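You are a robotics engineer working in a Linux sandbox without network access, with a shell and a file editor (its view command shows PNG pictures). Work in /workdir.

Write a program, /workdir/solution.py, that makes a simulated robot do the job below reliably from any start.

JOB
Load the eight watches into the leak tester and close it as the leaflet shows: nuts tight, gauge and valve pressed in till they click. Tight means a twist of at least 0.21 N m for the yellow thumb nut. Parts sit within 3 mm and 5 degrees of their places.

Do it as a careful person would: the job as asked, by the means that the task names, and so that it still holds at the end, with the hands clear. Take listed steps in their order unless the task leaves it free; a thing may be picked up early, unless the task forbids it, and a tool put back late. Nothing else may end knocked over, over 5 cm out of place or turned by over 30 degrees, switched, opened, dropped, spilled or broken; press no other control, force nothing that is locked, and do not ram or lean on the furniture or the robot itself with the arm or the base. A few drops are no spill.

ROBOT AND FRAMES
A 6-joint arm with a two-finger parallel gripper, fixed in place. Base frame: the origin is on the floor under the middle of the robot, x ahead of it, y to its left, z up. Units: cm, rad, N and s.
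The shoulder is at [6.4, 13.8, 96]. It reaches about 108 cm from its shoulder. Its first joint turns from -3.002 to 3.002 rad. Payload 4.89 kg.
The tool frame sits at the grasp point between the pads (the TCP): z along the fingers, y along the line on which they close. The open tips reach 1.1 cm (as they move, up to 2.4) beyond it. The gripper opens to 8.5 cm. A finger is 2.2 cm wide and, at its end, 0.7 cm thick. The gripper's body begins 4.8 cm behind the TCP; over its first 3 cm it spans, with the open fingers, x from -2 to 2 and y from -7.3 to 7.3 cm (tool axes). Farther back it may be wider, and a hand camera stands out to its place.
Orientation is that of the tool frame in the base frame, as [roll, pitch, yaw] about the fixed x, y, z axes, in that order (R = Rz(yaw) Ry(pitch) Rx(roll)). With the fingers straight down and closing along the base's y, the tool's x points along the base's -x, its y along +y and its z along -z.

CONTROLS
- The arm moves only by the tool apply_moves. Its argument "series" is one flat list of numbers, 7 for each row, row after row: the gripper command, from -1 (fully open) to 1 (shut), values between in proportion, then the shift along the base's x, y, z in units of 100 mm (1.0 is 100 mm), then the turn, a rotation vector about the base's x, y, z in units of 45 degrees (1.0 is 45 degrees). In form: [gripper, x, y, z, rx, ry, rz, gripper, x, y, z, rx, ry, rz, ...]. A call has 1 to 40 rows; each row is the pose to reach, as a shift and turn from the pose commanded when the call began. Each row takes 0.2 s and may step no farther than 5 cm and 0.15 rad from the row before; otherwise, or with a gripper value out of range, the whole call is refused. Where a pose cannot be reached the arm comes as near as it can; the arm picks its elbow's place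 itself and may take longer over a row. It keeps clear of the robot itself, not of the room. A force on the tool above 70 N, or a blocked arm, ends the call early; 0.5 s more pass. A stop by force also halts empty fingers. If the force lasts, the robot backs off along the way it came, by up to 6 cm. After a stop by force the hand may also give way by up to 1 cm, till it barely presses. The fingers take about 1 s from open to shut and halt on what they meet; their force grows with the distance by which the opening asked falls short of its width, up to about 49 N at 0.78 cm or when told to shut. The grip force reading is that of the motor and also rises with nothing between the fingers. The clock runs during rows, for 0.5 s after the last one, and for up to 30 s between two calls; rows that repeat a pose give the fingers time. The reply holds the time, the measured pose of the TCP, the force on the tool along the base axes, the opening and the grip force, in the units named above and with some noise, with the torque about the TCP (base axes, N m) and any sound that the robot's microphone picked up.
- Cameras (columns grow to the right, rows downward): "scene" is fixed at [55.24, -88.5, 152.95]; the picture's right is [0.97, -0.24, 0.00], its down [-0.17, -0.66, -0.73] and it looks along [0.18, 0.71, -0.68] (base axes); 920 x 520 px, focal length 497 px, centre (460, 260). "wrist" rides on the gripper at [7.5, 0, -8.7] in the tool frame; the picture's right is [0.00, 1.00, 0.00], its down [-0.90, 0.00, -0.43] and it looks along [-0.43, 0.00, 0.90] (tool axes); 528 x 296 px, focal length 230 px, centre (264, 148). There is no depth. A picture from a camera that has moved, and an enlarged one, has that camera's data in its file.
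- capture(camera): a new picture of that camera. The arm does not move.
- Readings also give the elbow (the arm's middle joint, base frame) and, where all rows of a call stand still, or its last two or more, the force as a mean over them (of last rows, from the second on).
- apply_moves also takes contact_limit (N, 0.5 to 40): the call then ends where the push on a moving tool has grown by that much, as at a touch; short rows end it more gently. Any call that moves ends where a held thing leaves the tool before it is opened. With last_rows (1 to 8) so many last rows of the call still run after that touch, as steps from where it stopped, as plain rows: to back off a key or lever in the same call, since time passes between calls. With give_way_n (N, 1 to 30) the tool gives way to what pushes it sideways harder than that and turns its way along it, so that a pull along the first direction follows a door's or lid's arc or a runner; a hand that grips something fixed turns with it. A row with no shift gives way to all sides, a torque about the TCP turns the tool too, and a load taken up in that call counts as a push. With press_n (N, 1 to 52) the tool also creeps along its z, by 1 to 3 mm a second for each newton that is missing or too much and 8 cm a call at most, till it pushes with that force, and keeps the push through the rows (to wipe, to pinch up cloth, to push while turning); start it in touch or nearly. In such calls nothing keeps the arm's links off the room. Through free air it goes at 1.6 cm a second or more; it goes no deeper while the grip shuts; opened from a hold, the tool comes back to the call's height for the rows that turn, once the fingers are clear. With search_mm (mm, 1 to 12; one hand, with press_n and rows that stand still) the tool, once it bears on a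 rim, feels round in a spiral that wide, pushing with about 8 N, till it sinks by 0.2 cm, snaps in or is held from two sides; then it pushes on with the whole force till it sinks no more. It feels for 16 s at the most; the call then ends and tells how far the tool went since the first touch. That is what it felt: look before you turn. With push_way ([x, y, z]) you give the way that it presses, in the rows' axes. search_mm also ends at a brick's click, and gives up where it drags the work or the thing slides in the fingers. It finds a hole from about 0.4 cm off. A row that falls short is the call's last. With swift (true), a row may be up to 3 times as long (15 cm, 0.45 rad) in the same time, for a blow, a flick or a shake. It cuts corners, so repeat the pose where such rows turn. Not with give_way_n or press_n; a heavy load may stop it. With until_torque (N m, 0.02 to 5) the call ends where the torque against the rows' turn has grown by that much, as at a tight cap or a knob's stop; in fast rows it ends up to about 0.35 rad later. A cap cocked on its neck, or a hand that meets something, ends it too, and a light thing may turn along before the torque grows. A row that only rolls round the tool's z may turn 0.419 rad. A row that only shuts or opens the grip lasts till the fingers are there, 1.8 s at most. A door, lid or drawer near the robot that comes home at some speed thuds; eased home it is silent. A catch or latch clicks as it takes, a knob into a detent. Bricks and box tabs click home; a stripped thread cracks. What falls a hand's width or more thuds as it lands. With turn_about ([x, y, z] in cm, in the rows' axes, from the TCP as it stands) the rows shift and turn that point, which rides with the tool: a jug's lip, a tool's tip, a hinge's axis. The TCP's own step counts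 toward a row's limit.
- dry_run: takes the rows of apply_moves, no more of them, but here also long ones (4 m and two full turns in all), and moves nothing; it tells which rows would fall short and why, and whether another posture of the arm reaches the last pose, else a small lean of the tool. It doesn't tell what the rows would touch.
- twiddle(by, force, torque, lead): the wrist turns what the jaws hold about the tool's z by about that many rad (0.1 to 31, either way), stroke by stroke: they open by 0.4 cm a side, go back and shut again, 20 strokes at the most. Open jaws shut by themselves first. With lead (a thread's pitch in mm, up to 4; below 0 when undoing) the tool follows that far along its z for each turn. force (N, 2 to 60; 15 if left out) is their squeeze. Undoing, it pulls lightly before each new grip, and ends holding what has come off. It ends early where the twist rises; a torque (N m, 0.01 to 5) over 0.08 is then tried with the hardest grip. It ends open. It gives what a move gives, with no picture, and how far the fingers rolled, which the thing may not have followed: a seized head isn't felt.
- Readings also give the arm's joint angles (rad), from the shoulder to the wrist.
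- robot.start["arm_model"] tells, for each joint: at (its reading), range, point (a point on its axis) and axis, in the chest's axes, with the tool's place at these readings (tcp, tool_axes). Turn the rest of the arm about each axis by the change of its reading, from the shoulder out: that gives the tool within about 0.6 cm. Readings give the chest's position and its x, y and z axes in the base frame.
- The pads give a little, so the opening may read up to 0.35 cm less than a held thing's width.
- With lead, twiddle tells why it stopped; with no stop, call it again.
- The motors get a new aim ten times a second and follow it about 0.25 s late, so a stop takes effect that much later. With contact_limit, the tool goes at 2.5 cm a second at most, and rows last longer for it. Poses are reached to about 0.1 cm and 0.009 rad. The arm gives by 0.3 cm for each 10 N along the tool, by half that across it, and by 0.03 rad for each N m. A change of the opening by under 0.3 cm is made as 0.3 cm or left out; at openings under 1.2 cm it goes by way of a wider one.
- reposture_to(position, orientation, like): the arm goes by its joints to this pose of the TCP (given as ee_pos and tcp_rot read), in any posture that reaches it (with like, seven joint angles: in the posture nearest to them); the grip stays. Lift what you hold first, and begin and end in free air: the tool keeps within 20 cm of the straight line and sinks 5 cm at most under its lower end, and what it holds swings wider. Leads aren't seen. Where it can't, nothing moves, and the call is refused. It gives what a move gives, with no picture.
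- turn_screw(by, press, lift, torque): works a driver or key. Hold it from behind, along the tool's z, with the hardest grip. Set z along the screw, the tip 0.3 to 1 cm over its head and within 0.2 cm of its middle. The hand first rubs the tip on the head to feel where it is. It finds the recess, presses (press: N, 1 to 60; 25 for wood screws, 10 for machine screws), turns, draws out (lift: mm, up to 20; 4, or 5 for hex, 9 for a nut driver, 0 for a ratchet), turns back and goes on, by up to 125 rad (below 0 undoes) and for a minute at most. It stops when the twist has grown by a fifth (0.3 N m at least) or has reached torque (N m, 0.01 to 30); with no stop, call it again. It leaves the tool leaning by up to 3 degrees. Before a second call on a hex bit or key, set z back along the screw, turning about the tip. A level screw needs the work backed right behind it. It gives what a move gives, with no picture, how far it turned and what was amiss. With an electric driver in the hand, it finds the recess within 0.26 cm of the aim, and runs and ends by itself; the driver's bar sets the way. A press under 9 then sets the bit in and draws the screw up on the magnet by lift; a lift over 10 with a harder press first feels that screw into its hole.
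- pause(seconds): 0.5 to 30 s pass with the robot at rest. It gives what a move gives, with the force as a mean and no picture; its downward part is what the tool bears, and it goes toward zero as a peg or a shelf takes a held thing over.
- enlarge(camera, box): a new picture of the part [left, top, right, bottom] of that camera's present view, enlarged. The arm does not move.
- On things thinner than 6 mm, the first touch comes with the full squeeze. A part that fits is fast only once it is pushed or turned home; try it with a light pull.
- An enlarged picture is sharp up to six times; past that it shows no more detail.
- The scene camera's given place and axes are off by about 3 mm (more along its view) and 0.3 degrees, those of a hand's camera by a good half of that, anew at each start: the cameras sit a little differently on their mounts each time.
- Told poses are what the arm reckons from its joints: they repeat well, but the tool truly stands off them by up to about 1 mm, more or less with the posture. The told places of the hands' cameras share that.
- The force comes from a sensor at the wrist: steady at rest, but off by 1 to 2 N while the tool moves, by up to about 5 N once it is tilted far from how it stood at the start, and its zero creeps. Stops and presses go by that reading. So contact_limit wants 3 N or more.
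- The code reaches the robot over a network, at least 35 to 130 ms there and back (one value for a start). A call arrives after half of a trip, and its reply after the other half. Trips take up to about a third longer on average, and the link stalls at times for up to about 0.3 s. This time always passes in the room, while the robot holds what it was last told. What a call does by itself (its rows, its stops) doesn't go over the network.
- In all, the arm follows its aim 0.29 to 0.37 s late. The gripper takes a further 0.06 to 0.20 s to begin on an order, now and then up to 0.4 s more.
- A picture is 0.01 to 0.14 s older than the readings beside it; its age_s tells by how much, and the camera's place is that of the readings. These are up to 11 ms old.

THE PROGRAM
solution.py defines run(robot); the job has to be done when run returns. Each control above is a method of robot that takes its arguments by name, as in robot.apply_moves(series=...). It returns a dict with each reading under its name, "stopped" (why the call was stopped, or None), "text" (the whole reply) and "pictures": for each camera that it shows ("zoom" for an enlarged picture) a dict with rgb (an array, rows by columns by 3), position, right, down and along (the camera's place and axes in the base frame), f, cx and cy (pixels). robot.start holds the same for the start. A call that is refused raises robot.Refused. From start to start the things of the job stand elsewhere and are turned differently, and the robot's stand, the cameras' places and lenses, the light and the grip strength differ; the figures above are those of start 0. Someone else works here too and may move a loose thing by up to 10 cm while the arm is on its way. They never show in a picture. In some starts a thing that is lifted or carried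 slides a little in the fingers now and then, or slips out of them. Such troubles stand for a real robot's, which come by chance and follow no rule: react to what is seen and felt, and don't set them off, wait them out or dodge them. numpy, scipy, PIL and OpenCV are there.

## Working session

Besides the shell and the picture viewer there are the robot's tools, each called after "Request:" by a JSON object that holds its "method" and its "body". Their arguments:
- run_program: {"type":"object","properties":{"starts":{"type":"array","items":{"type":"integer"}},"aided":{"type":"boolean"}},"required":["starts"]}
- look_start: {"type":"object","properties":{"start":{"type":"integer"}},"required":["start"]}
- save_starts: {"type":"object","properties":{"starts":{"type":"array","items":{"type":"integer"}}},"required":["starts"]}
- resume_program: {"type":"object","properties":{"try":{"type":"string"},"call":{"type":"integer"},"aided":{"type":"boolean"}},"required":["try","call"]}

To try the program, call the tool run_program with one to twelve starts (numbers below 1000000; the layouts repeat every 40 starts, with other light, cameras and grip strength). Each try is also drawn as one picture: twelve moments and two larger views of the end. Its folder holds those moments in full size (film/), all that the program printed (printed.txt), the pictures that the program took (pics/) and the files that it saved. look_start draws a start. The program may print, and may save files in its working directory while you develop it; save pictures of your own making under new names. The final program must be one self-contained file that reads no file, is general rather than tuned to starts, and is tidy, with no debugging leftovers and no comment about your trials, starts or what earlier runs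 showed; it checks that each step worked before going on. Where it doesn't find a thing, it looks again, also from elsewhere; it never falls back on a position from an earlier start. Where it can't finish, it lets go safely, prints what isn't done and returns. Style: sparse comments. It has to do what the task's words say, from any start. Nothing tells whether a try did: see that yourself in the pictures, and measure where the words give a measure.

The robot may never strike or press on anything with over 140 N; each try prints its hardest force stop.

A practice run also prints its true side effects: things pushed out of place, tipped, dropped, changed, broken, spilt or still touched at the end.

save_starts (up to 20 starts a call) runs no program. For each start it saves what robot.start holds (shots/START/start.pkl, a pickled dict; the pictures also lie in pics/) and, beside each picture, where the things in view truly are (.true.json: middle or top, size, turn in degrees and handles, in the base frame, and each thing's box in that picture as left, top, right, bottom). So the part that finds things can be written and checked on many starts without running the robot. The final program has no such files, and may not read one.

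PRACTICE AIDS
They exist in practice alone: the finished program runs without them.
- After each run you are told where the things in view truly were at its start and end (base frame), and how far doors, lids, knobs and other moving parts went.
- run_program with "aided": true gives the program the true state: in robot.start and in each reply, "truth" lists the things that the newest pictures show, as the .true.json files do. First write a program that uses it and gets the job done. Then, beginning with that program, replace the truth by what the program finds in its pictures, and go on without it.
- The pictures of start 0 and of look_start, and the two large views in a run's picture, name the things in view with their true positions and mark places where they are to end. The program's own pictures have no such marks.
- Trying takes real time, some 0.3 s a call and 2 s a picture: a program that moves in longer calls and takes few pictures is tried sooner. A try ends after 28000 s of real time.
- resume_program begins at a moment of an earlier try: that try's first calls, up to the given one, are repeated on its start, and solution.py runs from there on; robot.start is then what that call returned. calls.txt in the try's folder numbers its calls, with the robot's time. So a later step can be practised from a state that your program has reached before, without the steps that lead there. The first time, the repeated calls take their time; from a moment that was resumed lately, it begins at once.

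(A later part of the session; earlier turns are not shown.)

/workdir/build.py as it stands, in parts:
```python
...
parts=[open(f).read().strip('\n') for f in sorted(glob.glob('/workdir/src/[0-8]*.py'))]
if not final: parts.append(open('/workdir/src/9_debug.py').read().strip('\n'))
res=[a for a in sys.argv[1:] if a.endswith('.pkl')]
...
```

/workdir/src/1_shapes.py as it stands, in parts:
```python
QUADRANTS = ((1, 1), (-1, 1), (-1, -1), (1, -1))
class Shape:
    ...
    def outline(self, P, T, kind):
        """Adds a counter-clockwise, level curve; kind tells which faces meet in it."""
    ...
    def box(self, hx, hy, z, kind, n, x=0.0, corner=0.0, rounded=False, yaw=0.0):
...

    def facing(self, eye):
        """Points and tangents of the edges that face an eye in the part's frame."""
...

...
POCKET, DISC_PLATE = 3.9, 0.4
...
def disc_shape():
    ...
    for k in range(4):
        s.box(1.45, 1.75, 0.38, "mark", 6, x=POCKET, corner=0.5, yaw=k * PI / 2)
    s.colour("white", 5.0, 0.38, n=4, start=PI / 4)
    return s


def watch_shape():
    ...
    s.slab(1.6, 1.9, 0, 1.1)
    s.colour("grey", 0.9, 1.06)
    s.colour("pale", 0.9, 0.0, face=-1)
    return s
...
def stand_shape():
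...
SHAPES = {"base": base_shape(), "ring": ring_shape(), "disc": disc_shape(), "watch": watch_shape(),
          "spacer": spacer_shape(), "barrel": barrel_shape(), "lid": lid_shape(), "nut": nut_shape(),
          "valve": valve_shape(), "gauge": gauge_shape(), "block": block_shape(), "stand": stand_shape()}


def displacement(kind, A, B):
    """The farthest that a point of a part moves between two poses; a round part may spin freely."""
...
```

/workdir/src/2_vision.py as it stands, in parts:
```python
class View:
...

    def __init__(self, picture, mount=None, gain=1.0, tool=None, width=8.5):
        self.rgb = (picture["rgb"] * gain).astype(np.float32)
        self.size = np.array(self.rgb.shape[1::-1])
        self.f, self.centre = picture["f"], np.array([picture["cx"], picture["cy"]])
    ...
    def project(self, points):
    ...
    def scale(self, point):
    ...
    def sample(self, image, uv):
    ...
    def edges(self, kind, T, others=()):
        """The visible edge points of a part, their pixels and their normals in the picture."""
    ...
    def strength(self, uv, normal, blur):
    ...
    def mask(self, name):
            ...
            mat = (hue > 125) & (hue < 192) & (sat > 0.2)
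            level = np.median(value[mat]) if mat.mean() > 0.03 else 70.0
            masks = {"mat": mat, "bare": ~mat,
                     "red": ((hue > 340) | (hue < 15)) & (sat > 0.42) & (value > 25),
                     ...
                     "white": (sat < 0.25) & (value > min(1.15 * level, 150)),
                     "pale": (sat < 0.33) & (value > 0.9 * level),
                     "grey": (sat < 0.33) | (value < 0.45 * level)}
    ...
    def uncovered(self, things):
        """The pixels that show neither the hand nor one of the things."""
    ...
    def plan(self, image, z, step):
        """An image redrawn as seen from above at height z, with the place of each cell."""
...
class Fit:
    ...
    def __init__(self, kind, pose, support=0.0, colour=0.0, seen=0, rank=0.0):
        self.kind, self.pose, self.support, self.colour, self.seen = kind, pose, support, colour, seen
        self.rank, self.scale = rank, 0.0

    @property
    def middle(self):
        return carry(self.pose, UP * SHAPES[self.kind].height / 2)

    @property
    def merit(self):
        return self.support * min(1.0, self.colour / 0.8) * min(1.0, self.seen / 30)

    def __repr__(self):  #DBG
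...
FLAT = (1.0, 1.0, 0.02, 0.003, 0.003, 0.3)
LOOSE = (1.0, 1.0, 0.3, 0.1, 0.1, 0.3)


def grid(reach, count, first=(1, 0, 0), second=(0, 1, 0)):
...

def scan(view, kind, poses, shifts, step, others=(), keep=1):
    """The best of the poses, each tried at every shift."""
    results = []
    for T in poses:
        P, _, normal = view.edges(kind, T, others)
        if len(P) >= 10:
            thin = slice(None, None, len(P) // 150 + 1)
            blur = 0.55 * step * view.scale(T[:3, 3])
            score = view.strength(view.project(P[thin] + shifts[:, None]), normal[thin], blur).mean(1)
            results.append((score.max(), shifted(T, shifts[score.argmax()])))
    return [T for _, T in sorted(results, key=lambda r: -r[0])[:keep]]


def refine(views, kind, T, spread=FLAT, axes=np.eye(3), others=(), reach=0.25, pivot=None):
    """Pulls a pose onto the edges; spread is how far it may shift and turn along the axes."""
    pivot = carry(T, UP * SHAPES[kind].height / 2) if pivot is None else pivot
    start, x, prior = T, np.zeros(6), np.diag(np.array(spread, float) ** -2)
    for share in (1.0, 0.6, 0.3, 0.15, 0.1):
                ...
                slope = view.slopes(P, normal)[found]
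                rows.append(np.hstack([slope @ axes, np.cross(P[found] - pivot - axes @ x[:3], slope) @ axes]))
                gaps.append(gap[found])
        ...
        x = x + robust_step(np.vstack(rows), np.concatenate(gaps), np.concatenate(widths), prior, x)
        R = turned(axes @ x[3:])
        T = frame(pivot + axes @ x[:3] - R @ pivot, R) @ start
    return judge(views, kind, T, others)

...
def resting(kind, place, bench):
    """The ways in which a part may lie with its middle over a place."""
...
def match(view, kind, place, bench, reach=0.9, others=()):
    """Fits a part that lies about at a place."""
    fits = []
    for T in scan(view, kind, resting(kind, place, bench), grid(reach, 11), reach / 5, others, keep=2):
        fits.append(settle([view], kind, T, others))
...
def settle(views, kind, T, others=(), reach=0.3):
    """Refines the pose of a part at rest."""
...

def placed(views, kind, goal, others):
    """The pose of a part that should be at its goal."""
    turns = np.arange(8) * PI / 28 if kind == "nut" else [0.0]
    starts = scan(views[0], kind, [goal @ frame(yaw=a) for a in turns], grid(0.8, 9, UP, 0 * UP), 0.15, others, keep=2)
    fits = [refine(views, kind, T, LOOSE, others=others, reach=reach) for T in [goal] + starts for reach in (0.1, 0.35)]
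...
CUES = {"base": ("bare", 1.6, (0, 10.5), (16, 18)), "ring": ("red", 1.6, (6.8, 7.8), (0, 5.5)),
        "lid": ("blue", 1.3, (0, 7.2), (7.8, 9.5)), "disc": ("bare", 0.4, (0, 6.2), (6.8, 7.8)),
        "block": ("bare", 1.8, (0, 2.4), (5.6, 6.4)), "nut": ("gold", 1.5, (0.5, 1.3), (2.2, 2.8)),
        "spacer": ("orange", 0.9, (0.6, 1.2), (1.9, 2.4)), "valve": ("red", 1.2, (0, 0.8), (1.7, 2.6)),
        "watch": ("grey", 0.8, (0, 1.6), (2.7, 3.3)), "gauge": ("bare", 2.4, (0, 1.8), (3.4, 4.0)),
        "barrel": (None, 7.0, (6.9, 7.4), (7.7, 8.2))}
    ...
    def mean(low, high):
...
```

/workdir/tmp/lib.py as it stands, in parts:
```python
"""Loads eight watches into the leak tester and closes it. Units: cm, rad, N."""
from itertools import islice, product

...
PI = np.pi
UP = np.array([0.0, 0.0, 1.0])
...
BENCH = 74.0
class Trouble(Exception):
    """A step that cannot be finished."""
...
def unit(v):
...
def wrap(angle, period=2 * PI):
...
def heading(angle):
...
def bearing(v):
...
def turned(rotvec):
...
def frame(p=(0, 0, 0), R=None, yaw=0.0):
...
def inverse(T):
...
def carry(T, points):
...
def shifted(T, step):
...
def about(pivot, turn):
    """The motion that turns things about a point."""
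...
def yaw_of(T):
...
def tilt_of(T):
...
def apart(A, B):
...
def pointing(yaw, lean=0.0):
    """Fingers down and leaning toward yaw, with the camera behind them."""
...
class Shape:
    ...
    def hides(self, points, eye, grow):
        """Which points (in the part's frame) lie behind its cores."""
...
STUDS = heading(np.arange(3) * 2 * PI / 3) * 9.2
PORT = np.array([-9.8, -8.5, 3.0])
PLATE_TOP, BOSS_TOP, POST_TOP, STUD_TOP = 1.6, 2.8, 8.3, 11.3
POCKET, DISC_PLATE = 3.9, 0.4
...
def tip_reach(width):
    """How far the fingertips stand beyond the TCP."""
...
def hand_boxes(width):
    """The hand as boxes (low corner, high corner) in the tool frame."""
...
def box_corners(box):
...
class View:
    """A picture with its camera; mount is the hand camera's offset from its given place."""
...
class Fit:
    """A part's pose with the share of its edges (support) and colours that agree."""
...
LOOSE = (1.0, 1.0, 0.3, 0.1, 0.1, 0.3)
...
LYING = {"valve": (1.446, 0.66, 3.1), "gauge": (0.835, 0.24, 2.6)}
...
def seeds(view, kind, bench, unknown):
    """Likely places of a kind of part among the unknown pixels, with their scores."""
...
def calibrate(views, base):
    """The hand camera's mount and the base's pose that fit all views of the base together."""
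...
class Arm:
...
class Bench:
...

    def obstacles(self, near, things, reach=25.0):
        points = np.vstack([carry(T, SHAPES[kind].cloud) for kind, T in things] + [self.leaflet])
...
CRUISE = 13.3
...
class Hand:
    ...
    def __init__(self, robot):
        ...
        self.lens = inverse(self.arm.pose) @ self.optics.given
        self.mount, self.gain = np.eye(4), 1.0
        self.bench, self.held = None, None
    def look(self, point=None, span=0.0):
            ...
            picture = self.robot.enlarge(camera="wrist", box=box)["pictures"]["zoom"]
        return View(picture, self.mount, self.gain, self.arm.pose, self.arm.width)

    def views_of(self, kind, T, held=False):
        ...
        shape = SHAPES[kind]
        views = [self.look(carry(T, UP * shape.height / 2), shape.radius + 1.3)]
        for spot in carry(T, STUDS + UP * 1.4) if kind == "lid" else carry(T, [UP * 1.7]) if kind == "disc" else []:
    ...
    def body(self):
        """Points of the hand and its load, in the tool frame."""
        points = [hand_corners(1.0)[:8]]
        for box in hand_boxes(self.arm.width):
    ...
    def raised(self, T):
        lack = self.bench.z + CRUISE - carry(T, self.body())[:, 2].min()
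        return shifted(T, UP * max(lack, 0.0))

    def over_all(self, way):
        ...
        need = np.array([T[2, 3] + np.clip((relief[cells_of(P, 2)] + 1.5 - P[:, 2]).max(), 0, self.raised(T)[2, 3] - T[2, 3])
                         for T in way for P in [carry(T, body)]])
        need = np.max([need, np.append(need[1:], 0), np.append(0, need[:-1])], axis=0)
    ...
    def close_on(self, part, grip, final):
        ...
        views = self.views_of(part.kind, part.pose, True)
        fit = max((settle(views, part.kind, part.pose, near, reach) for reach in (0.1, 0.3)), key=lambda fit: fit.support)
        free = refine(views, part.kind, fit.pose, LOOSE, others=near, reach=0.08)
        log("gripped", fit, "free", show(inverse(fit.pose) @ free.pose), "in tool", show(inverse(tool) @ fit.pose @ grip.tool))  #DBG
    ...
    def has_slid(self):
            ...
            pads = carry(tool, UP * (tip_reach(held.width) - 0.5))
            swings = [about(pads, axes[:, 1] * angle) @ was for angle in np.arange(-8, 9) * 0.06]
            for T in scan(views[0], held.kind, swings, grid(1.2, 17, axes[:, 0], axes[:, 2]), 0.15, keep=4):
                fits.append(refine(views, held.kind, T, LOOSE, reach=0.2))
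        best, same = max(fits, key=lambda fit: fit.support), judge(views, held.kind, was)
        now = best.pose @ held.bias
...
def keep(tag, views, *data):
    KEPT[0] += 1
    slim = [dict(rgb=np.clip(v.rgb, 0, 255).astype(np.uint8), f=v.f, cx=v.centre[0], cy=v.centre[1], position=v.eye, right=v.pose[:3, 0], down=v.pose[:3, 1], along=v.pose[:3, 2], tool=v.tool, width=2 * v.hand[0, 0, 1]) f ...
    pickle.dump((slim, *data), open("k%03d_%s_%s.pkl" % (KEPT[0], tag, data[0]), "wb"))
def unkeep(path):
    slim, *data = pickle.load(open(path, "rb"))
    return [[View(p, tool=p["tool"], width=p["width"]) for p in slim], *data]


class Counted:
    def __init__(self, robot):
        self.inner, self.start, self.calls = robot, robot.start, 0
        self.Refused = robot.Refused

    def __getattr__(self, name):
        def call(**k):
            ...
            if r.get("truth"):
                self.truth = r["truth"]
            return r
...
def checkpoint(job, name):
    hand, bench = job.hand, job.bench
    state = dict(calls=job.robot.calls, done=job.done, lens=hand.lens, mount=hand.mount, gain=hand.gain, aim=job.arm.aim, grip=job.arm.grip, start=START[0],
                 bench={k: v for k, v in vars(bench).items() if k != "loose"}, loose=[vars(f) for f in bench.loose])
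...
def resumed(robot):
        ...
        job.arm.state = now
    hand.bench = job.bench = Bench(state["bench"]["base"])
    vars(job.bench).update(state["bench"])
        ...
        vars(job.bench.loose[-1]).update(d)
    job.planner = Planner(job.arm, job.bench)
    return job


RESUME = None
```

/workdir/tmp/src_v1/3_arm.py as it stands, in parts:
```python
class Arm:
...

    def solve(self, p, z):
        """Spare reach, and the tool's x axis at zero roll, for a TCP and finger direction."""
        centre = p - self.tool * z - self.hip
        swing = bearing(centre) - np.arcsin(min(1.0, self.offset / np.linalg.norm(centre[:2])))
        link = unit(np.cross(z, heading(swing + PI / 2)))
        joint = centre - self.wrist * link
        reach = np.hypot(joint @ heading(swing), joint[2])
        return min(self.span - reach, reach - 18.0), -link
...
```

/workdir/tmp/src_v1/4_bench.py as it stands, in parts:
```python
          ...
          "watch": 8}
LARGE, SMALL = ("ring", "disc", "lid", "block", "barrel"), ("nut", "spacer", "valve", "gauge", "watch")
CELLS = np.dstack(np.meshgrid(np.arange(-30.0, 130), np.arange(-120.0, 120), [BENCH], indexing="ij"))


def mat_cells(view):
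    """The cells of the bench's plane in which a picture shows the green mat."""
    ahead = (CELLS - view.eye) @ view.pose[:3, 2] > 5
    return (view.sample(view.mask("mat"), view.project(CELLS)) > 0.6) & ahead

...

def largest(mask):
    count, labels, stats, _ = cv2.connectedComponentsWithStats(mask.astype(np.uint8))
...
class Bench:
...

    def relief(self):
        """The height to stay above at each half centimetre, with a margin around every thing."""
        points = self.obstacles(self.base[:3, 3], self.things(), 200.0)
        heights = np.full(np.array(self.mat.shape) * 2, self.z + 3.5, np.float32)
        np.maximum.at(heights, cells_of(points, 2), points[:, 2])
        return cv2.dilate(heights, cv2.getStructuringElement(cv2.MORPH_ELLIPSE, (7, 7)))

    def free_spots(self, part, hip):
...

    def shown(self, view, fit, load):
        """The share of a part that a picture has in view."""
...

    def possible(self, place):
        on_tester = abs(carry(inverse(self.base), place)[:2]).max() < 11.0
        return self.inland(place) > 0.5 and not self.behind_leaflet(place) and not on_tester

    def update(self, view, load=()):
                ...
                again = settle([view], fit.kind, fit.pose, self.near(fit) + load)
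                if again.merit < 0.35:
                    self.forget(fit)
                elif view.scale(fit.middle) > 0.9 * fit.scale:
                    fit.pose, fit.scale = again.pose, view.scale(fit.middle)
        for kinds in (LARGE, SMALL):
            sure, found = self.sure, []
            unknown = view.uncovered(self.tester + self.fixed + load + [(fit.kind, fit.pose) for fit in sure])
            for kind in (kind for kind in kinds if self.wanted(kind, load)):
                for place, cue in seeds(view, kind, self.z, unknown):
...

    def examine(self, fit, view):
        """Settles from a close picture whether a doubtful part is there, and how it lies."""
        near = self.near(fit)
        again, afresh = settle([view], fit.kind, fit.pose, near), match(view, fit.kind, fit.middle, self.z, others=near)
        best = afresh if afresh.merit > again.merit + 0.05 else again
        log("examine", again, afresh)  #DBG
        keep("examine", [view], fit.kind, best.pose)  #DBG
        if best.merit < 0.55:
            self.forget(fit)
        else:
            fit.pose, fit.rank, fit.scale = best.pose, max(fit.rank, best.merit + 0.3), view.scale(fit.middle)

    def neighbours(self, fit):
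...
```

```bash
cd /workdir
python3 - <<'EOF'
def edit(p, pairs):
    s=open(p).read()
    for a,b in pairs:
        assert s.count(a)==1,(p,a,s.count(a))
        s=s.replace(a,b)
    open(p,'w').write(s)

edit('src/1_shapes.py',[('''    s.colour("grey", 0.9, 1.06)
''','''    s.colour("grey", 0.9, 1.06, n=6)
    s.colour("dark", 0.9, 1.06)
'''),
('''    def facing(self, eye):''','''    def middle(self, T):
        return carry(T, UP * self.height / 2)

    def facing(self, eye):'''),
('''        s.box(1.45, 1.75, 0.38, "mark", 6, x=POCKET, corner=0.5, yaw=k * PI / 2)
''','''        s.box(1.45, 1.75, 0.38, "mark", 6, x=POCKET, corner=0.5, yaw=k * PI / 2)
        brackets = [(POCKET + sx * x, sy * y, 0.8) for sx, sy in QUADRANTS for x, y in ((1.8, 1.5), (1.8, 2.1), (1.2, 2.1))]
        s.cloud = np.vstack([s.cloud, carry(frame(yaw=k * PI / 2), brackets)])
'''),
('''def displacement(kind, A, B):''','''LARGE, SMALL = ("ring", "disc", "lid", "block", "barrel"), ("nut", "spacer", "valve", "gauge", "watch")


def overturned(kind, T):
    return T @ about(UP * SHAPES[kind].height / 2, [0, PI, 0])


def displacement(kind, A, B):'''),
])
s=open('src/1_shapes.py').read().replace('stand_shape()}\n\n\nLARGE','stand_shape()}\nLARGE'); open('src/1_shapes.py','w').write(s)

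edit('src/2_vision.py',[
('''def __init__(self, picture, mount=None, gain=1.0, tool=None, width=8.5):
        self.rgb = (picture["rgb"] * gain).astype(np.float32)
''','''def __init__(self, picture, mount=None, gain=1.0, tool=None, width=8.5, level=70.0):
        self.rgb, self.level = (picture["rgb"] * gain).astype(np.float32), level
'''),
('''            level = np.median(value[mat]) if mat.mean() > 0.03 else 70.0
''','''            level = self.level = np.median(value[mat]) if mat.mean() > 0.25 else self.level
'''),
('''"pale": (sat < 0.33) & (value > 0.9 * level),''','''"pale": (sat < 0.33) & (value > 0.9 * level), "dark": value < 1.1 * level,'''),
('''        self.rank, self.scale = rank, 0.0
''','''        self.rank, self.scale, self.inspected, self.barred = rank, 0.0, False, []
'''),
('''        return carry(self.pose, UP * SHAPES[self.kind].height / 2)

    @property
    def merit(self):
        return self.support * min(1.0, self.colour / 0.8) * min(1.0, self.seen / 30)
''','''        return SHAPES[self.kind].middle(self.pose)

    @property
    def merit(self):
        return self.support * min(1.0, self.colour / 0.8) * min(1.0, self.seen / 30)

    @property
    def evidence(self):
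        return (self.merit - 0.4) * self.seen ** 0.3
'''),
('''LOOSE = (1.0, 1.0, 0.3, 0.1, 0.1, 0.3)
''','''LOOSE = (1.0, 1.0, 0.3, 0.1, 0.1, 0.3)
FREE = (1.0, 1.0, 1.0, 0.3, 0.3, 0.3)
'''),
('''def scan(view, kind, poses, shifts, step, others=(), keep=1):
    """The best of the poses, each tried at every shift."""
    results = []
    for T in poses:
        P, _, normal = view.edges(kind, T, others)
        if len(P) >= 10:
            thin = slice(None, None, len(P) // 150 + 1)
            blur = 0.55 * step * view.scale(T[:3, 3])
            score = view.strength(view.project(P[thin] + shifts[:, None]), normal[thin], blur).mean(1)
            results.append((score.max(), shifted(T, shifts[score.argmax()])))
''','''def scan(views, kind, poses, shifts, step, others=(), keep=1):
    """The best of the poses, each tried at every shift."""
    results = []
    for T in poses:
        scores = []
        for view in views:
            P, _, normal = view.edges(kind, T, others)
            if len(P) >= 10:
                thin = slice(None, None, len(P) * len(views) // 150 + 1)
                blur = 0.55 * step * view.scale(T[:3, 3])
                scores.append(view.strength(view.project(P[thin] + shifts[:, None]), normal[thin], blur).mean(1))
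        if scores:
            score = np.sum(scores, 0)
            results.append((score.max(), shifted(T, shifts[score.argmax()])))
'''),
('''    pivot = carry(T, UP * SHAPES[kind].height / 2) if pivot is None else pivot
''','''    pivot = SHAPES[kind].middle(T)
'''),
('''def refine(views, kind, T, spread=FLAT, axes=np.eye(3), others=(), reach=0.25, pivot=None):
    """Pulls a pose onto the edges; spread is how far it may shift and turn along the axes."""''',
'''def refine(views, kind, T, spread=FLAT, others=(), reach=0.25):
    """Pulls a pose onto the edges; spread is how far it may shift and turn along each axis."""'''),
('''np.hstack([slope @ axes, np.cross(P[found] - pivot - axes @ x[:3], slope) @ axes])''','''np.hstack([slope, np.cross(P[found] - pivot - x[:3], slope)])'''),
('''        R = turned(axes @ x[3:])
        T = frame(pivot + axes @ x[:3] - R @ pivot, R) @ start
''','''        T = shifted(about(pivot, x[3:]) @ start, x[:3])
'''),
('''scan(view, kind, resting(''','''scan([view], kind, resting('''),
('''def placed(views, kind, goal, others):''','''def refit(views, kind, T, others=()):
    """The best fit near a pose at rest."""
    fits = [settle(views, kind, T, others, reach) for reach in (0.1, 0.3)]
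    if max(fit.merit for fit in fits) < 0.88:
        spins = [about(fits[0].middle, UP * k * 0.25 / SHAPES[kind].radius) @ T for k in range(-6, 7)]
        fits += [settle(views, kind, S, others, 0.15) for S in scan(views[:1], kind, spins, grid(0.75, 11), 0.15, others, keep=2)]
    return max(fits, key=lambda fit: fit.merit)


def orientations(kind):
    """Evenly spread ways in which a part may have come to lie."""
    step, steepest = (0.16, 0.75) if kind in LARGE else (PI / 10, PI / 2 if kind == "spacer" else PI)
    for tilt in np.arange(0.0, steepest + 0.01, step):
        count = max(1, round(2 * PI * np.sin(tilt) / step))
        for towards, spin in product(np.arange(count) * 2 * PI / count, np.arange(0.0, SHAPES[kind].period or step, step)):
            yield turned(heading(towards) * tilt) @ turned(UP * spin)


def polish(views, kind, T, others, reach):
    T = refine(views, kind, T, FREE, others, reach).pose
    return refine(views, kind, T, FREE, others, 0.2)


def locate(views, kind, middle, others):
    """Fits of a part that lies in any way about a point, apart from the known ones."""
    step, count = (1.1, 9) if kind in LARGE else (0.45, 7)
    shifts = np.vstack([grid(step * (count - 1) / 2, count) + UP * step * k for k in range(-2, 3)])
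    for T in (T for other, T in others if other == kind):
        shifts = shifts[np.linalg.norm(middle + shifts - SHAPES[kind].middle(T), axis=1) > 0.9]
    poses = (frame(middle - R[:, 2] * SHAPES[kind].height / 2, R) for R in orientations(kind))
    fits = [polish(views, kind, T, others, step) for T in scan(views, kind, poses, shifts, step, keep=14)]
    for fit in sorted(fits, key=lambda fit: -fit.support)[:3] if kind in SMALL else []:
        fits.append(polish(views, kind, overturned(kind, fit.pose), others, 0.6))
    return fits


def blobs(mask, places, least, most):
    """The middles of the patches of a plan whose radii lie within bounds, largest first."""
    step = places[1, 0, 0] - places[0, 0, 0]
    mask = cv2.morphologyEx(mask.astype(np.uint8), cv2.MORPH_OPEN, np.ones((3, 3)))
    mask = cv2.morphologyEx(mask, cv2.MORPH_CLOSE, np.ones((5, 5)))
    circles = map(cv2.minEnclosingCircle, cv2.findContours(mask, cv2.RETR_EXTERNAL, cv2.CHAIN_APPROX_SIMPLE)[0])
    return [places[0, 0] + [row * step, column * step, 0] for (column, row), radius in sorted(circles, key=lambda c: -c[1])
            if least < radius * step < most]


def changed(view, before, places):
    """Where two pictures from the same standpoint differ, on a plan."""
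    now, then = (cv2.GaussianBlur(v.sample(v.rgb, v.project(places)), (0, 0), 1.0) for v in (view, before))
    low, high = cv2.erode(then, np.ones((3, 3))), cv2.dilate(then, np.ones((3, 3)))
    return (np.maximum(now - high, low - now) > 6 + 0.05 * then).any(2)


def placed(views, kind, goal, others):'''),
('''scan(views[0], kind, [goal @''','''scan(views[:1], kind, [goal @'''),
])

edit('src/3_arm.py',[
('''    def solve(self, p, z):
        """Spare reach, and the tool's x axis at zero roll, for a TCP and finger direction."""
        centre = p - self.tool * z - self.hip
        swing = bearing(centre) - np.arcsin(min(1.0, self.offset / np.linalg.norm(centre[:2])))
        link = unit(np.cross(z, heading(swing + PI / 2)))
        joint = centre - self.wrist * link
''','''    def posture(self, p, z):
        """The wrist's centre from the hip, the arm's heading and the way of the link before the wrist."""
        centre = p - self.tool * z - self.hip
        swing = bearing(centre) - np.arcsin(min(1.0, self.offset / np.linalg.norm(centre[:2])))
        return centre, swing, unit(np.cross(z, heading(swing + PI / 2)))

    def underside(self, T):
        """Points along the underside of the wrist and forearm."""
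        centre, swing, link = self.posture(T[:3, 3], T[:3, 2])
        joint, aside = centre - self.wrist * link, -self.offset * heading(swing + PI / 2)
        spine = np.array([centre, joint, joint + aside / 2] + [(joint + aside) * k for k in (1.0, 0.9, 0.8, 0.7)])
        ball = np.vstack([-UP * 5.5, heading(np.arange(6) * PI / 3) * 4.5 - UP * 3.5])
        return (self.hip + spine[:, None] + ball).reshape(-1, 3)

    def solve(self, p, z):
        """Spare reach, and the tool's x axis at zero roll, for a TCP and finger direction."""
        centre, swing, link = self.posture(p, z)
        joint = centre - self.wrist * link
'''),
])

edit('src/4_bench.py',[
('''LARGE, SMALL = ("ring", "disc", "lid", "block", "barrel"), ("nut", "spacer", "valve", "gauge", "watch")
''',''),
('''    def relief(self):
        """The height to stay above at each half centimetre, with a margin around every thing."""
        points = self.obstacles(self.base[:3, 3], self.things(), 200.0)
        heights = np.full(np.array(self.mat.shape) * 2, self.z + 3.5, np.float32)
        np.maximum.at(heights, cells_of(points, 2), points[:, 2])
        return cv2.dilate(heights, cv2.getStructuringElement(cv2.MORPH_ELLIPSE, (7, 7)))
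''','''    def heights(self, things, fine):
        points = self.obstacles(self.base[:3, 3], things, 200.0)
        heights = np.full(np.array(self.mat.shape) * fine, self.z, np.float32)
        np.maximum.at(heights, cells_of(points, fine), points[:, 2])
        return heights

    def relief(self):
        """The height to stay above at each half centimetre. Any low part may be anywhere, the barrel near its place."""
        barrels = [("barrel", shifted(fit.pose, 10 * heading(a))) for fit in self.all_of("barrel") for a in np.arange(16) * PI / 8]
        return np.maximum(widened(self.heights(self.things() + barrels, 2), 3), self.z + 3.5)

    def landings(self, kind, eye, place):
        """Where a fallen part seen toward a place may have its middle: on what is known to be there, or caught higher."""
        path = eye + np.outer(np.arange(8.0, 120.0, 0.25), unit(place - eye))
        heights, shape = self.heights(self.tester + self.known, 1), SHAPES[kind]
        ends = [(path[:, 2] < top[cells_of(path)] + shape.height / 2 + 0.4).argmax()
                for top in (cv2.medianBlur(heights, 3), widened(heights, int(shape.radius)))]
        stride = 18 if kind in LARGE else 8
        return path[np.arange(ends[0], ends[1] - stride // 2, -stride)]

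    def oddities(self, view, kind):
        """The places at which a picture shows something that is not on the map."""
        things, colour, radius = self.tester + self.fixed + self.known, CUES[kind][0], SHAPES[kind].radius
        odd = view.mask("bare") * (1 - view.mask("blue")) * view.uncovered([(k, T) for k, T in things if k != "lid"])
        if colour in ("red", "orange", "gold", "blue"):
            alike = [(k, T) for k, T in things if k in CUES and CUES[k][0] == colour]
            odd = np.maximum(odd, view.mask(colour) * view.uncovered(alike))
        odd, places = view.plan(odd, self.z + 1.0, 0.15)
        inside = np.zeros(self.mat.shape, np.uint8)
        cv2.fillConvexPoly(inside, (self.outline[:, 0] - CELLS[0, 0, :2])[:, ::-1].astype(np.int32), 1)
        inside = cv2.erode(inside, np.ones((3, 3)))[cells_of(places.reshape(-1, 3))].reshape(odd.shape)
        return [p for p in blobs(odd * inside > 0.5, places, 0.4 * radius, 1.3 * radius + 1.5) if not self.behind_leaflet(p)]
'''),
('''def largest(mask):''','''def widened(image, cells):
    return cv2.dilate(image, cv2.getStructuringElement(cv2.MORPH_ELLIPSE, (2 * cells + 1,) * 2))


def largest(mask):'''),
('''    def shown(self, view, fit, load):''','''    @property
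    def known(self):
        return [(fit.kind, fit.pose) for fit in self.sure]

    def shown(self, view, fit, load):'''),
('''    def possible(self, place):
        on_tester = abs(carry(inverse(self.base), place)[:2]).max() < 11.0
        return self.inland(place) > 0.5 and not self.behind_leaflet(place) and not on_tester
''','''    def on_tester(self, place, margin=0.0):
        return abs(carry(inverse(self.base), place)[:2]).max() < 11.0 + margin

    def possible(self, place):
        return self.inland(place) > 0.5 and not self.behind_leaflet(place) and not self.on_tester(place)
'''),
('''                if again.merit < 0.35:
                    self.forget(fit)
                elif view.scale(fit.middle) > 0.9 * fit.scale:
''','''                if again.merit < 0.35 and (again.support < 0.45 or again.colour < 0.3):
                    self.forget(fit)
                elif view.scale(fit.middle) > 0.9 * fit.scale and not fit.inspected:
'''),
('''            unknown = view.uncovered(self.tester + self.fixed + load + [(fit.kind, fit.pose) for fit in sure])
''','''            unknown = view.uncovered(self.tester + self.known + load + (self.fixed if kinds is SMALL else []))
'''),
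('''    def examine(self, fit, view):
        """Settles from a close picture whether a doubtful part is there, and how it lies."""
        near = self.near(fit)
        again, afresh = settle([view], fit.kind, fit.pose, near), match(view, fit.kind, fit.middle, self.z, others=near)
        best = afresh if afresh.merit > again.merit + 0.05 else again
        log("examine", again, afresh)  #DBG
        keep("examine", [view], fit.kind, best.pose)  #DBG
        if best.merit < 0.55:
            self.forget(fit)
        else:
            fit.pose, fit.rank, fit.scale = best.pose, max(fit.rank, best.merit + 0.3), view.scale(fit.middle)
''','''    def examine(self, fit, views, afresh=False):
        """Measures a part in close pictures; False if they do not bear it out."""
        near = self.near(fit)
        best = refit(views, fit.kind, fit.pose, near)
        if (afresh or best.merit < 0.7) and not fit.inspected:
            other = match(views[0], fit.kind, fit.middle, self.z, others=near)
            best = other if other.merit > best.merit + 0.05 else best
        log("close", best, "was", show(fit.pose))  #DBG
        keep("close", views, fit.kind, best.pose)  #DBG
        if best.merit < (0.45 if fit.inspected else 0.7):
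            self.forget(fit)
            return False
        fit.pose, fit.rank, fit.scale = best.pose, max(fit.rank, best.merit + 0.3), views[0].scale(fit.middle)
        return True

    def enter(self, fit):
        """Maps a part that was measured from several sides."""
        fit.rank, fit.inspected = 1.4, True
        if fit.kind == "spacer" and tilt_of(fit.pose) > PI / 2:
            fit.pose = overturned("spacer", fit.pose)
        if tilt_of(fit.pose) * SHAPES[fit.kind].radius < 0.15 and abs(fit.pose[2, 3] - self.z) < 0.2:
            fit.pose = frame([*fit.pose[:2, 3], self.z], yaw=yaw_of(fit.pose))
        doubtful = overlapping(fit.kind, fit.middle, [other for other in self.loose if other not in self.sure])
        self.loose = [other for other in self.loose if other not in doubtful] + [fit]
'''),
])
EOF
```

```text
(no output)
```

```bash
cd /workdir && cat > src/5_plan.py <<'EOF'
# Width between the pads, height of the fingertips over the foot, distance from the axis, number of headings.
HOLDS = {"ring": (0.94, 0.08, 7.28, 24), "barrel": (0.61, 5.3, 7.145, 24), "disc": (2.4, 0.85, 0, 4),
         "watch": (3.9, 0.2, 0, 2), "spacer": (2.4, 0.25, 0, 12), "lid": (3.0, 1.5, 0, 12),
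         "nut": (2.9, 0.55, 0, 14), "gauge": (4.4, 2.0, 0, 12), "valve": (2.0, 2.2, 0, 12)}
LEANS = (0.0, 0.15, 0.3, 0.45, 0.6, 0.75, 0.9)
# The height at which a round part is widest.
WAISTS = {"nut": 1.2, "spacer": 0.6, "valve": 3.1, "gauge": 2.8}
# The tilts at which a part may be set down, best first. From 1.33 a watch tips over onto its back.
RESTS = {"watch": (0.0, 1.33, PI / 2, PI), "nut": (0.0, PI / 2, PI), "spacer": (0.0, PI / 2),
         "valve": (LYING["valve"][0], PI), "gauge": (LYING["gauge"][0], 0.0, PI / 2, PI)}


class Grip:
    """A way to hold a part: the tool's pose in the part's frame, the part's width, and a cost."""

    def __init__(self, tool, width, cost):
        self.tool, self.width, self.cost = tool, width, cost

    def like(self, other):
        _, across, along = (self.tool[:3, :3] * other.tool[:3, :3]).sum(0)
        return abs(across) > 0.93 and along > 0.96 and np.linalg.norm((self.tool - other.tool)[:3, 3]) < 0.6


def pinch(spot, yaw, lean, width):
    """The tool with the lowest corner of its pads at the height of a spot and the pads over it."""
    R = pointing(yaw, lean)
    tip = spot + heading(yaw) * 1.1 * np.cos(lean) * np.clip(lean / 0.8, -1, 1) + UP * 1.1 * abs(np.sin(lean))
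    return frame(tip - R[:, 2] * tip_reach(width), R)


def upright_across(axis):
    return unit(UP - axis * axis[2])


def above(pick, height):
    """A pose on the way down to a pick, along which the fingers pass the part."""
    return shifted(pick, upright_across(pick[:3, 1]) * height)


def lying_grips(kind, pose, final):
    """Grips on a valve or gauge that lies on its side."""
    found, stem = [], bearing(-pose[:3, 2])
    spots = ((3.1, 2.0), (1.45, 1.6), (3.9, 2.0), (-0.2, 0.9)) if kind == "valve" else ((2.8, 4.4), (3.2, 4.4))
    for rank, (along, width) in enumerate(spots[:1] if final else spots):
        middle = carry(pose, UP * along)
        for lean in np.arange(-0.6, 0.9, 0.1):
            rest = abs(tilt_of(pose) - lean)
            depth = 0.5 + 0.11 * along if kind == "valve" else 0.9 + 0.6 * abs(np.sin(lean)) - 0.3 * rank
            for side in (1, -1) if rest < 0.87 or not final else ():
                tool = pinch(middle - UP * depth, stem + (side < 0) * PI, side * lean, width)
                cost = 0.5 * abs(lean) + (1.2 * rest if final else 0.3 * rank) + 0.1 * (side * lean > 0)
                found.append(Grip(inverse(pose) @ tool, width, cost))
    if kind == "valve" and not final:
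        for yaw, aside, lean in product((stem + PI / 2, stem - PI / 2), (0.0, 0.8, -0.8), (0.0, 0.4, -0.4)):
            tool = pinch(carry(pose, UP * 1.9) + heading(yaw) * aside - UP * 0.7, yaw, lean, 3.8)
            found.append(Grip(inverse(pose) @ tool, 3.8, 1.2 + 0.3 * abs(aside) + abs(lean)))
    return found


def standing_grips(kind, final):
    width, low, radius, count = HOLDS[kind]
    if not final and kind in ("watch", "disc"):
        count *= 2
    if not final and kind in ("watch", "spacer", "nut"):
        low = 0.15
    leans = LEANS if not final else LEANS[:5] if kind in ("lid", "gauge", "valve") else LEANS[:1]
    lifts = (0.0, {"ring": 0.15, "watch": 0.27}[kind]) if kind in ("ring", "watch") else (0.0,)
    found = []
    for lean, k, offset, lift in product({side * lean for lean in leans for side in (1, -1)}, range(count), {radius, -radius}, lifts):
        yaw, across = k * 2 * PI / count, 3.3 if kind == "watch" and count == 4 and k % 2 else width
        tool = pinch(heading(yaw + PI / 2) * offset + UP * (low + lift), yaw, lean, across)
        found.append(Grip(tool, across, 2 * abs(lean) + 0.1 * (lean < 0) + 0.2 * (across != width) + 1.5 * (lift > 0)))
    return found


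def tumbled_grips(kind, pose):
    """Pinches on a small part that lies in any way."""
    shape, R, found = SHAPES[kind], pose[:3, :3], []
    pinches = [(R[:, 2], shape.height / 2, shape.height, 1.0)]
    if kind == "watch":
        pinches += [(R[:, 1], 0.55, 3.9, 0.0), (R[:, 0], 0.55, 3.3, 0.5)]
    else:
        level = unit(np.cross(UP + [1e-6, 0, 0], R[:, 2]))
        pinches += [(turned(R[:, 2] * a) @ level, WAISTS[kind], HOLDS[kind][0], 0.0) for a in np.arange(6) * PI / 6]
    for axis, height, width, cost in (p for p in pinches if abs(p[0][2]) < 0.7):
        middle, up = carry(pose, UP * height), upright_across(axis)
        local = inverse(pose) @ frame(middle, np.column_stack([np.cross(axis, up), axis, up]))
        deepest = min(((middle - carry(pose, shape.cloud)) @ up).max() - 0.15, 0.9)
        for yaw, lean, depth in product((0.0, PI), np.arange(-1.0, 0.9, 0.2), np.arange(deepest, 0.0, -0.28)):
            more = 0.5 * abs(lean) + 2 * abs(axis[2]) + 3 * (deepest - depth)
            found.append(Grip(local @ pinch(-UP * depth, yaw, lean, width), width, 0.5 + cost + more))
    return found


def grips(kind, pose, final):
    """The ways to take a part, cheapest first; by the final ones it can be fitted."""
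    tilt, found = tilt_of(pose), []
    if kind in LYING and 0.4 < tilt < 1.75:
        found += lying_grips(kind, pose, final)
    elif tilt < 0.75 or kind in LARGE:
        found += standing_grips(kind, final)
    if kind in SMALL and tilt > 0.1 and not final:
        found += tumbled_grips(kind, pose)
    return sorted(found, key=lambda grip: grip.cost)


def rest_turn(kind, grip, tilt):
    """How a held part is turned to be set down with a tilt, and how awkward that is for the hand."""
    a = np.arange(4) * PI / 2 if kind == "watch" else bearing(grip.tool[:3, 1]) + np.arange(24) * PI / 12
    up = (heading(a) * np.sin(tilt) + UP * np.cos(tilt)) @ grip.tool[:3, :3]
    lean = np.arctan2(-up[:, 0], -up[:, 2])
    cost = np.where((lean > -1.1) & (lean < 0.92) & (abs(up[:, 1]) < 0.4), 0.3 * abs(lean) + 3 * abs(up[:, 1]), np.inf)
    return turned(heading(a[cost.argmin()] - PI / 2) * tilt), cost.min()


def laid(kind, R, spot):
    """A part's pose when it rests with its middle over a spot."""
    shape = SHAPES[kind]
    return frame(spot - R[:, 2] * [1, 1, 0] * shape.height / 2 - UP * (shape.cloud @ R[2]).min(), R)


def distance_to_hand(T, width, points):
    if not len(points):
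        return 9.0
    local, boxes = carry(inverse(T), points)[:, None], hand_boxes(width)
    outside = np.maximum(np.maximum(boxes[:, 0] - local, local - boxes[:, 1]), 0)
    return np.sqrt((outside ** 2).sum(2).min())


def hand_corners(width):
    return np.array([box_corners(box) for box in hand_boxes(width)])


def room(T, width, gap, points, floor):
    """The clearance of the hand coming down to a pose with a gap on either side of a part."""
    lowest = np.minimum(*(carry(T, hand_corners(w))[..., 2].min(1) for w in (width, width + 2 * gap)))
    tips, rest = lowest[[0, 1, 4, 5]].min(), np.delete(lowest, [0, 1, 4, 5]).min()
    if tips < floor + 0.02:
        return 0.0
    points = points[points[:, 2] > min(tips, rest - 1.0) - 0.02]
    clear = [distance_to_hand(above(T, h), width + 2 * gap, points) for h in (0, 2.5, 6)]
    return min(*clear, distance_to_hand(T, width, points), rest - floor - 0.5, 1.5)


class Plan:
    """How a part is taken (with a gap at each finger) and where it is put."""

    def __init__(self, part, grip, gap, goal, cost, final):
        self.part, self.grip, self.gap, self.goal, self.cost, self.final = part, grip, gap, goal, cost, final


class Planner:
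    """Chooses grips that the arm reaches and that keep the hand clear of all else."""

    def __init__(self, arm, bench):
        self.arm, self.bench = arm, bench

    def arm_clear(self, T):
        under = self.arm.underside(T)
        return under[:, 2].min() > self.bench.z + 14 or (under[:, 2] > self.bench.relief()[cells_of(under, 2)] + 1.0).all()

    def pick_cost(self, pose, grip, points, barred=()):
        """The cost of a pick and the gap to leave at each finger."""
        T = pose @ grip.tool
        if self.arm.reaches(T, 1.0) and self.arm.reaches(above(T, 4.0), 0.6) and not any(map(grip.like, barred)):
            for gap in (0.8, 0.45, 0.25):
                clear = room(T, grip.width, gap, points, self.bench.z)
                if clear > min(0.3, 0.6 * gap) and self.arm_clear(T):
                    return 0.3 / clear + (0.8 - gap) + self.roll_cost(T), gap
        return np.inf, 0.0

    def roll_cost(self, T):
        roll = abs(self.arm.roll(T))
        return 0.04 * roll + max(0.0, roll - 2.7)

    def best_goal(self, kind, grip, goals, others=()):
        """The cheapest of a part's allowed poses for a grip, with its cost."""
        best = np.inf, None
        for goal in goals:
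            T = (shifted(goal, UP * (BOSS_TOP - PLATE_TOP)) if kind == "ring" else goal) @ grip.tool
            cost = self.roll_cost(T) + 0.2 * max(0.0, 3.0 - self.arm.spare(T))
            if cost + 0.2 < best[0] and self.arm.reaches(T, -3.0 if kind == "nut" else 1.0):
                points = self.bench.obstacles(goal[:3, 3], others)
                points = points[np.linalg.norm(points[:, :2] - goal[:2, 3], axis=1) > 0.8]
                clear = room(shifted(T, UP * 0.3 * (kind == "watch")), grip.width, 0.3, points, self.bench.z)
                if clear > 0.25 and cost + 0.3 / clear < best[0] and self.arm_clear(T):
                    best = cost + 0.3 / clear, goal
        return best

    def direct(self, part, goals, pose=None):
        """The best plan that takes a part straight to one of its goals."""
        pose, barred, best = (part.pose, part.barred, None) if pose is None else (pose, (), None)
        points = self.bench.obstacles(pose[:3, 3], self.bench.things(part))
        for grip in grips(part.kind, pose, True):
            if best and grip.cost + 0.4 >= best.cost:
                break
            cost, gap = self.pick_cost(pose, grip, points, barred)
            if cost + grip.cost + 0.2 < (best.cost if best else np.inf):
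                more, goal = self.best_goal(part.kind, grip, goals, self.bench.things(part))
                if cost + grip.cost + more < (best.cost if best else np.inf):
                    best = Plan(part, grip, gap, goal, cost + grip.cost + more, True)
        return best

    def free_poses(self, part, grip, tilt):
        """Resting poses on clear spots of the mat at which a grip can be let go, nearest first."""
        R, cost = rest_turn(part.kind, grip, tilt)
        facing = bearing((part.pose @ grip.tool)[:3, 1]) - bearing(R @ grip.tool[:3, 1])
        for spot in self.bench.free_spots(part, self.arm.hip)[:40] if np.isfinite(cost) else []:
            for turn in np.array([0, 1, -1, 2, -2, 3, -3, 4, -4, 5, -5, 6]) * PI / 6:
                pose = laid(part.kind, turned(UP * (facing + turn)) @ R, spot)
                if self.clear_for(Fit(part.kind, pose), grip, part):
                    yield pose

    def clear_for(self, part, grip, but=None):
        """Whether a part and the arm that sets it down have room."""
        T = part.pose @ grip.tool
        if not (self.arm.reaches(T, 3.0) and self.arm_clear(T)):
            return False
        points = self.bench.obstacles(part.middle, self.bench.things(but), 35.0)
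        gaps = np.linalg.norm((points - part.middle)[:, :2], axis=1)
        return (gaps > SHAPES[part.kind].radius + 1.0).all() and room(T, grip.width, 0.8, points, self.bench.z - 0.3) > 0.8

    def leaned(self, goal, grip):
        """A goal at the edge of the arm's reach, tipped just enough for the hand to get there."""
        axis = heading(bearing(goal[:3, 3] - self.arm.hip) - PI / 2)
        for lean in np.arange(0.0, 0.15, 0.005):
            T = about(goal[:3, 3], axis * lean) @ goal
            if self.arm.spare(shifted(T, UP * 1.5) @ grip.tool) > 0.4:
                break
        return T

    def indirect(self, part, goals):
        """A plan that lays a part down where it can be taken afresh, and nearer to upright if it has tumbled."""
        kind, points = part.kind, self.bench.obstacles(part.middle, self.bench.things(part), 35.0)
        picks = [(*self.pick_cost(part.pose, grip, points, part.barred), grip) for grip in grips(kind, part.pose, False)]
        for rank, tilt in enumerate(RESTS.get(kind, (0.0,))):
            if rank and tilt > tilt_of(part.pose) + 0.8:
                break
            choices = [(cost + grip.cost + rest_turn(kind, grip, tilt)[1], gap, grip) for cost, gap, grip in picks]
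            for cost, gap, grip in sorted((c for c in choices if np.isfinite(c[0])), key=lambda c: c[0])[:5]:
                for pose in islice(self.free_poses(part, grip, tilt), 30):
                    if not goals or not grips(kind, pose, True) or self.direct(part, goals, pose):
                        return Plan(part, grip, gap, pose, cost, False)
        return None
EOF
python3 - <<'EOF'
def edit(p, pairs):
    s=open(p).read()
    for a,b in pairs:
        assert s.count(a)==1,(p,a,s.count(a))
        s=s.replace(a,b)
    open(p,'w').write(s)
edit('src/6_hand.py',[
('self.mount, self.gain = np.eye(4), 1.0','self.mount, self.gain, self.level = np.eye(4), 1.0, 70.0'),
('self.arm.pose, self.arm.width)','self.arm.pose, self.arm.width, self.level)'),
('''        views = [self.look(carry(T, UP * shape.height / 2), shape.radius + 1.3)]''','''        views = [self.look(shape.middle(T), shape.radius + 1.3)]'''),
('''    @property
    def load(self):''','''    def views_around(self, point, span, start):
        """Pictures of a place from three sides from which little hides it."""
        choices, views, sights = [], [], []
        probes = point + np.vstack([UP * 0.8, heading(np.arange(6) * PI / 3) * span / 4 + UP * 0.3])
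        for yaw, lean in product(start + np.arange(8) * PI / 4, (0.35, 0.0)):
            T = self.raised(self.facing(point, max(30.0, 2.4 * span), yaw, lean))
            if self.arm.reaches(T) and self.leaflet_gap([T]) > 5.0:
                eye, hidden = carry(T, self.lens[:3, 3]), np.zeros(len(probes), bool)
                for kind, S in self.bench.tester:
                    hidden |= SHAPES[kind].hides(carry(inverse(S), probes), carry(inverse(S), eye), 0.0)
                choices.append((T, unit(eye - point), 0.3 * lean - 1.2 * hidden.mean()))
        for _ in range(min(3, len(choices))):
            T, sight, _ = max(choices, key=lambda c: c[2] + min([0.8] + [np.linalg.norm(c[1] - s) for s in sights]))
            sights.append(sight)
            self.travel(T)
            views.append(self.look(point, span))
        return views

    @property
    def load(self):'''),
('''        points = [hand_corners(1.0)[:8]]''','''        points = [hand_corners(1.0)[0]]'''),
('''        lack = self.bench.z + CRUISE - carry(T, self.body())[:, 2].min()
''','''        lack = self.bench.z + CRUISE - np.vstack([carry(T, self.body()), self.arm.underside(T)])[:, 2].min()
'''),
('''for T in way for P in [carry(T, body)]])''','''for T in way for P in [np.vstack([carry(T, body), self.arm.underside(T)])]])'''),
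('''        fit = max((settle(views, part.kind, part.pose, near, reach) for reach in (0.1, 0.3)), key=lambda fit: fit.support)
''','''        fit = refit(views, part.kind, part.pose, near)
        if part.inspected and fit.support < 0.85:
            fit = max(fit, refine(views, part.kind, fit.pose, LOOSE, near, 0.4), key=lambda fit: fit.support)
'''),
('''            swings = [about(pads, axes[:, 1] * angle) @ was for angle in np.arange(-8, 9) * 0.06]
            for T in scan(views[0], held.kind, swings,''','''            swings = [about(pads, axes[:, 1] * angle) @ was for angle in np.arange(-8, 9) * 0.06]
            if held.kind in ("disc", "lid", "nut"):
                swings += [was @ frame(yaw=angle) for angle in np.arange(-12, 13) * 0.03]
            for T in scan(views[:1], held.kind, swings,'''),
])
EOF
rm src/7_job.py
cat > src/7_scout.py <<'EOF'
class Scout:
    """Makes the map of the bench, and finds the parts that are not where it has them."""

    def __init__(self, hand):
        self.hand, self.arm, self.bench = hand, hand.arm, None
        self.reference = None

    def find_tester(self):
        hand, scene = self.hand, View(self.hand.robot.start["pictures"]["scene"])
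        mat = largest(mat_cells(scene))
        centre = np.median(CELLS[mat], axis=0) if mat.sum() > 500 else np.array([80.0, 0.0, BENCH])
        ahead = bearing(centre - self.arm.hip)
        for inward, aside in ((12, 0), (4, 25), (4, -25), (22, 0), (12, 50), (12, -50)):
            point = centre - inward * heading(ahead) + aside * heading(ahead + PI / 2)
            self.arm.move(hand.facing(point, 52, bearing(point - self.arm.hip), 0.1))
            view = hand.look()
            fits = [match(view, "base", place, BENCH, 2.0) for place, _ in seeds(view, "base", BENCH, view.uncovered([]))]
            best = max((fit for fit in fits if fit.seen > 200), key=lambda fit: fit.support, default=None)
            log("base", best)  #DBG
            if best and best.support > 0.6:
                plate = carry(best.pose, heading(np.arange(24) * PI / 12) * 8 + UP * PLATE_TOP)
                grey = np.median(view.sample(view.rgb, view.project(plate)), axis=0)
                hand.gain = grey.mean() / grey
                self.bench = hand.bench = Bench(best.pose)
                self.bench.add_mat(scene)
                return
        raise Trouble("the tester was not found")

    def survey(self):
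        """Finds the leaflet, gauges the hand's camera on the tester, and maps the loose parts."""
        hand, bench, yaw = self.hand, self.bench, yaw_of(self.bench.base)
        for ahead in (14, 24):
            if bench.leaflet_foot is None:
                hand.face(carry(bench.base, (ahead, 0, 0)), 56, yaw, 0.15)
                view = hand.look()
                bench.add_mat(view)
                bench.find_leaflet(view)
        views = []
        for turn, lean in ((-1.5, 0.0), (-0.8, 0.5), (0.0, 0.0), (0.8, 0.5), (1.5, 0.0), (2.4, -0.45)):
            hand.face(carry(bench.base, UP * 2), 27, yaw + turn, lean)
            views.append(hand.look())
        hand.mount, bench.base = calibrate(views, bench.base)
        bench.z = bench.base[2, 3]
        keep("calib", views, "base", bench.base)  #DBG
        spots = carry(bench.base, [(-13, 36, 0), (8, 36, 0), (8, -3, 0), (-13, -3, 0), (-13, -43, 0), (8, -43, 0)])
        hand.level = np.median([self.look_at(spot, 48, yaw).level for spot in spots])
        log("map", show(bench.base), hand.level, *["\n   %s r%.2f" % (fit, fit.rank) for fit in sorted(bench.loose, key=lambda f: f.kind)])  #DBG
        self.record()

    def look_at(self, point, distance, yaw):
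        self.hand.face(point, distance, yaw, 0.05)
        view = self.hand.look(point, 0.32 * distance)
        self.bench.add_mat(view)
        self.bench.update(view)
        keep("scout", [view], "base", self.bench.base)  #DBG
        return view

    def top_view(self):
        middle = carry(self.bench.base, UP * 4)
        self.hand.face(middle, 38, yaw_of(self.bench.base) - 1.5, -0.2)
        return self.hand.look(middle, 14.5)

    def record(self):
        """Keeps a picture of the tester as it should be."""
        self.reference = self.top_view()

    def check_tester(self, kind, turn):
        """Maps a part that has fallen onto the tester, and notes any watch that has left its pocket."""
        bench, view = self.bench, self.top_view()
        steps = np.arange(-15.0, 15.0, 0.12)
        places = np.dstack(np.meshgrid(steps, steps, [3.0], indexing="ij")) + bench.base[:3, 3]
        free = np.minimum(*(v.sample(v.uncovered(bench.known), v.project(places)) for v in (view, self.reference)))
        spots = blobs(changed(view, self.reference, places) & (free > 0.5), places, 0.8, 30.0)
        spots = [spot for spot in spots if bench.on_tester(spot, 2.0)]
        log("changes", np.round(spots, 1).tolist())  #DBG
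        keep("top", [view, self.reference], kind, bench.base)  #DBG
        for thing in [thing for thing in bench.fitted[-4:] if thing[0] == kind == "watch"]:
            others = [other for other in bench.tester if other is not thing]
            if any(np.linalg.norm((spot - thing[1][:3, 3])[:2]) < 4 for spot in spots) and settle([view], *thing, others).merit < 0.3:
                log("UNSEATED", show(thing[1]))  #DBG
                bench.fitted = [other for other in bench.fitted if other is not thing]
        if spots and kind in LARGE and kind in bench.last_seen:
            self.inspect_from_above(kind, bench.last_seen[kind], turn)
        for spot in spots[:3]:
            if len(bench.sure_of(kind)) < bench.wanted(kind):
                self.inspect(kind, bench.landings(kind, view.eye, spot), turn)

    def measure(self, kind, middles, turn=0.0, hints=()):
        """How a part lies that has its middle near one of some points, or None."""
        bench, shape = self.bench, SHAPES[kind]
        point = middles[0] + UP * min(2.0, (middles[-1][2] - middles[0][2]) / 2)
        views = self.hand.views_around(point, shape.radius + 3.2, yaw_of(bench.base) + turn)
        if len(views) < 2:
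            return None
        others = [(other, T) for other, T in bench.tester + bench.known if apart(T, frame(point)) < SHAPES[other].radius + 12]
        twins = [shape.middle(T) for other, T in others if other == kind]
        fits = [polish(views, kind, T, others, 0.3) for T in hints]
        for middle in middles:
            if not any(fit.merit > 0.8 for fit in fits):
                fits += [fit for fit in locate(views, kind, middle, others) if carry(fit.pose, shape.hull)[:, 2].min() > bench.z - 0.6
                         and all(np.linalg.norm(fit.middle - twin) > 0.8 for twin in twins)]
        best = max(fits, key=lambda fit: fit.evidence, default=Fit(kind, np.eye(4)))
        log("INSPECT", np.round(middles[0], 1), len(middles), best, truth_near(self.hand.robot, kind, point))  #DBG
        keep("inspect", views, kind, best.pose, middles, others)  #DBG
        return best if best.merit > 0.55 else None

    def inspect(self, kind, middles, turn=0.0, hints=()):
        fit = self.measure(kind, middles, turn, hints)
        if fit:
            self.bench.enter(fit)

    def inspect_from_above(self, kind, place, turn):
        self.inspect(kind, self.bench.landings(kind, place + UP * 40, place), turn)

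    def search(self, kind):
        """Looks on the tester, where the part was last seen, and all over the mat, till one more such part is known."""
        bench = self.bench
        lacking, last = bench.lacking(kind), bench.last_seen.get(kind, bench.base[:3, 3]) * [1, 1, 0] + UP * bench.z
        log("SEARCH", kind)  #DBG
        for turn, start in ((0.0, 0.0), (1.5, 9.0), (-1.5, 4.0)):
            spots = carry(bench.base, [(x + start, y + 2 * start, 0) for x in range(-36, 37, 18) for y in range(-96, 97, 24)])
            spots = [p for p in spots if bench.inland(p) > -2 and not bench.behind_leaflet(p) and np.linalg.norm((p - self.arm.hip)[:2]) < 112]
            known, tried = len(bench.sure_of(kind)), []
            self.check_tester(kind, turn)
            for spot in [last] + sorted(spots, key=lambda p: np.linalg.norm(p - last)):
                if len(bench.sure_of(kind)) > known or lacking <= 0:
                    return True
                view = self.look_at(spot, 36, yaw_of(bench.base) + turn)
                for place in sorted(bench.oddities(view, kind), key=lambda p: np.linalg.norm(p - last)):
                    if len(bench.sure_of(kind)) == known and all(np.linalg.norm(place - p) > 2.5 for p in tried):
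                        tried.append(place)
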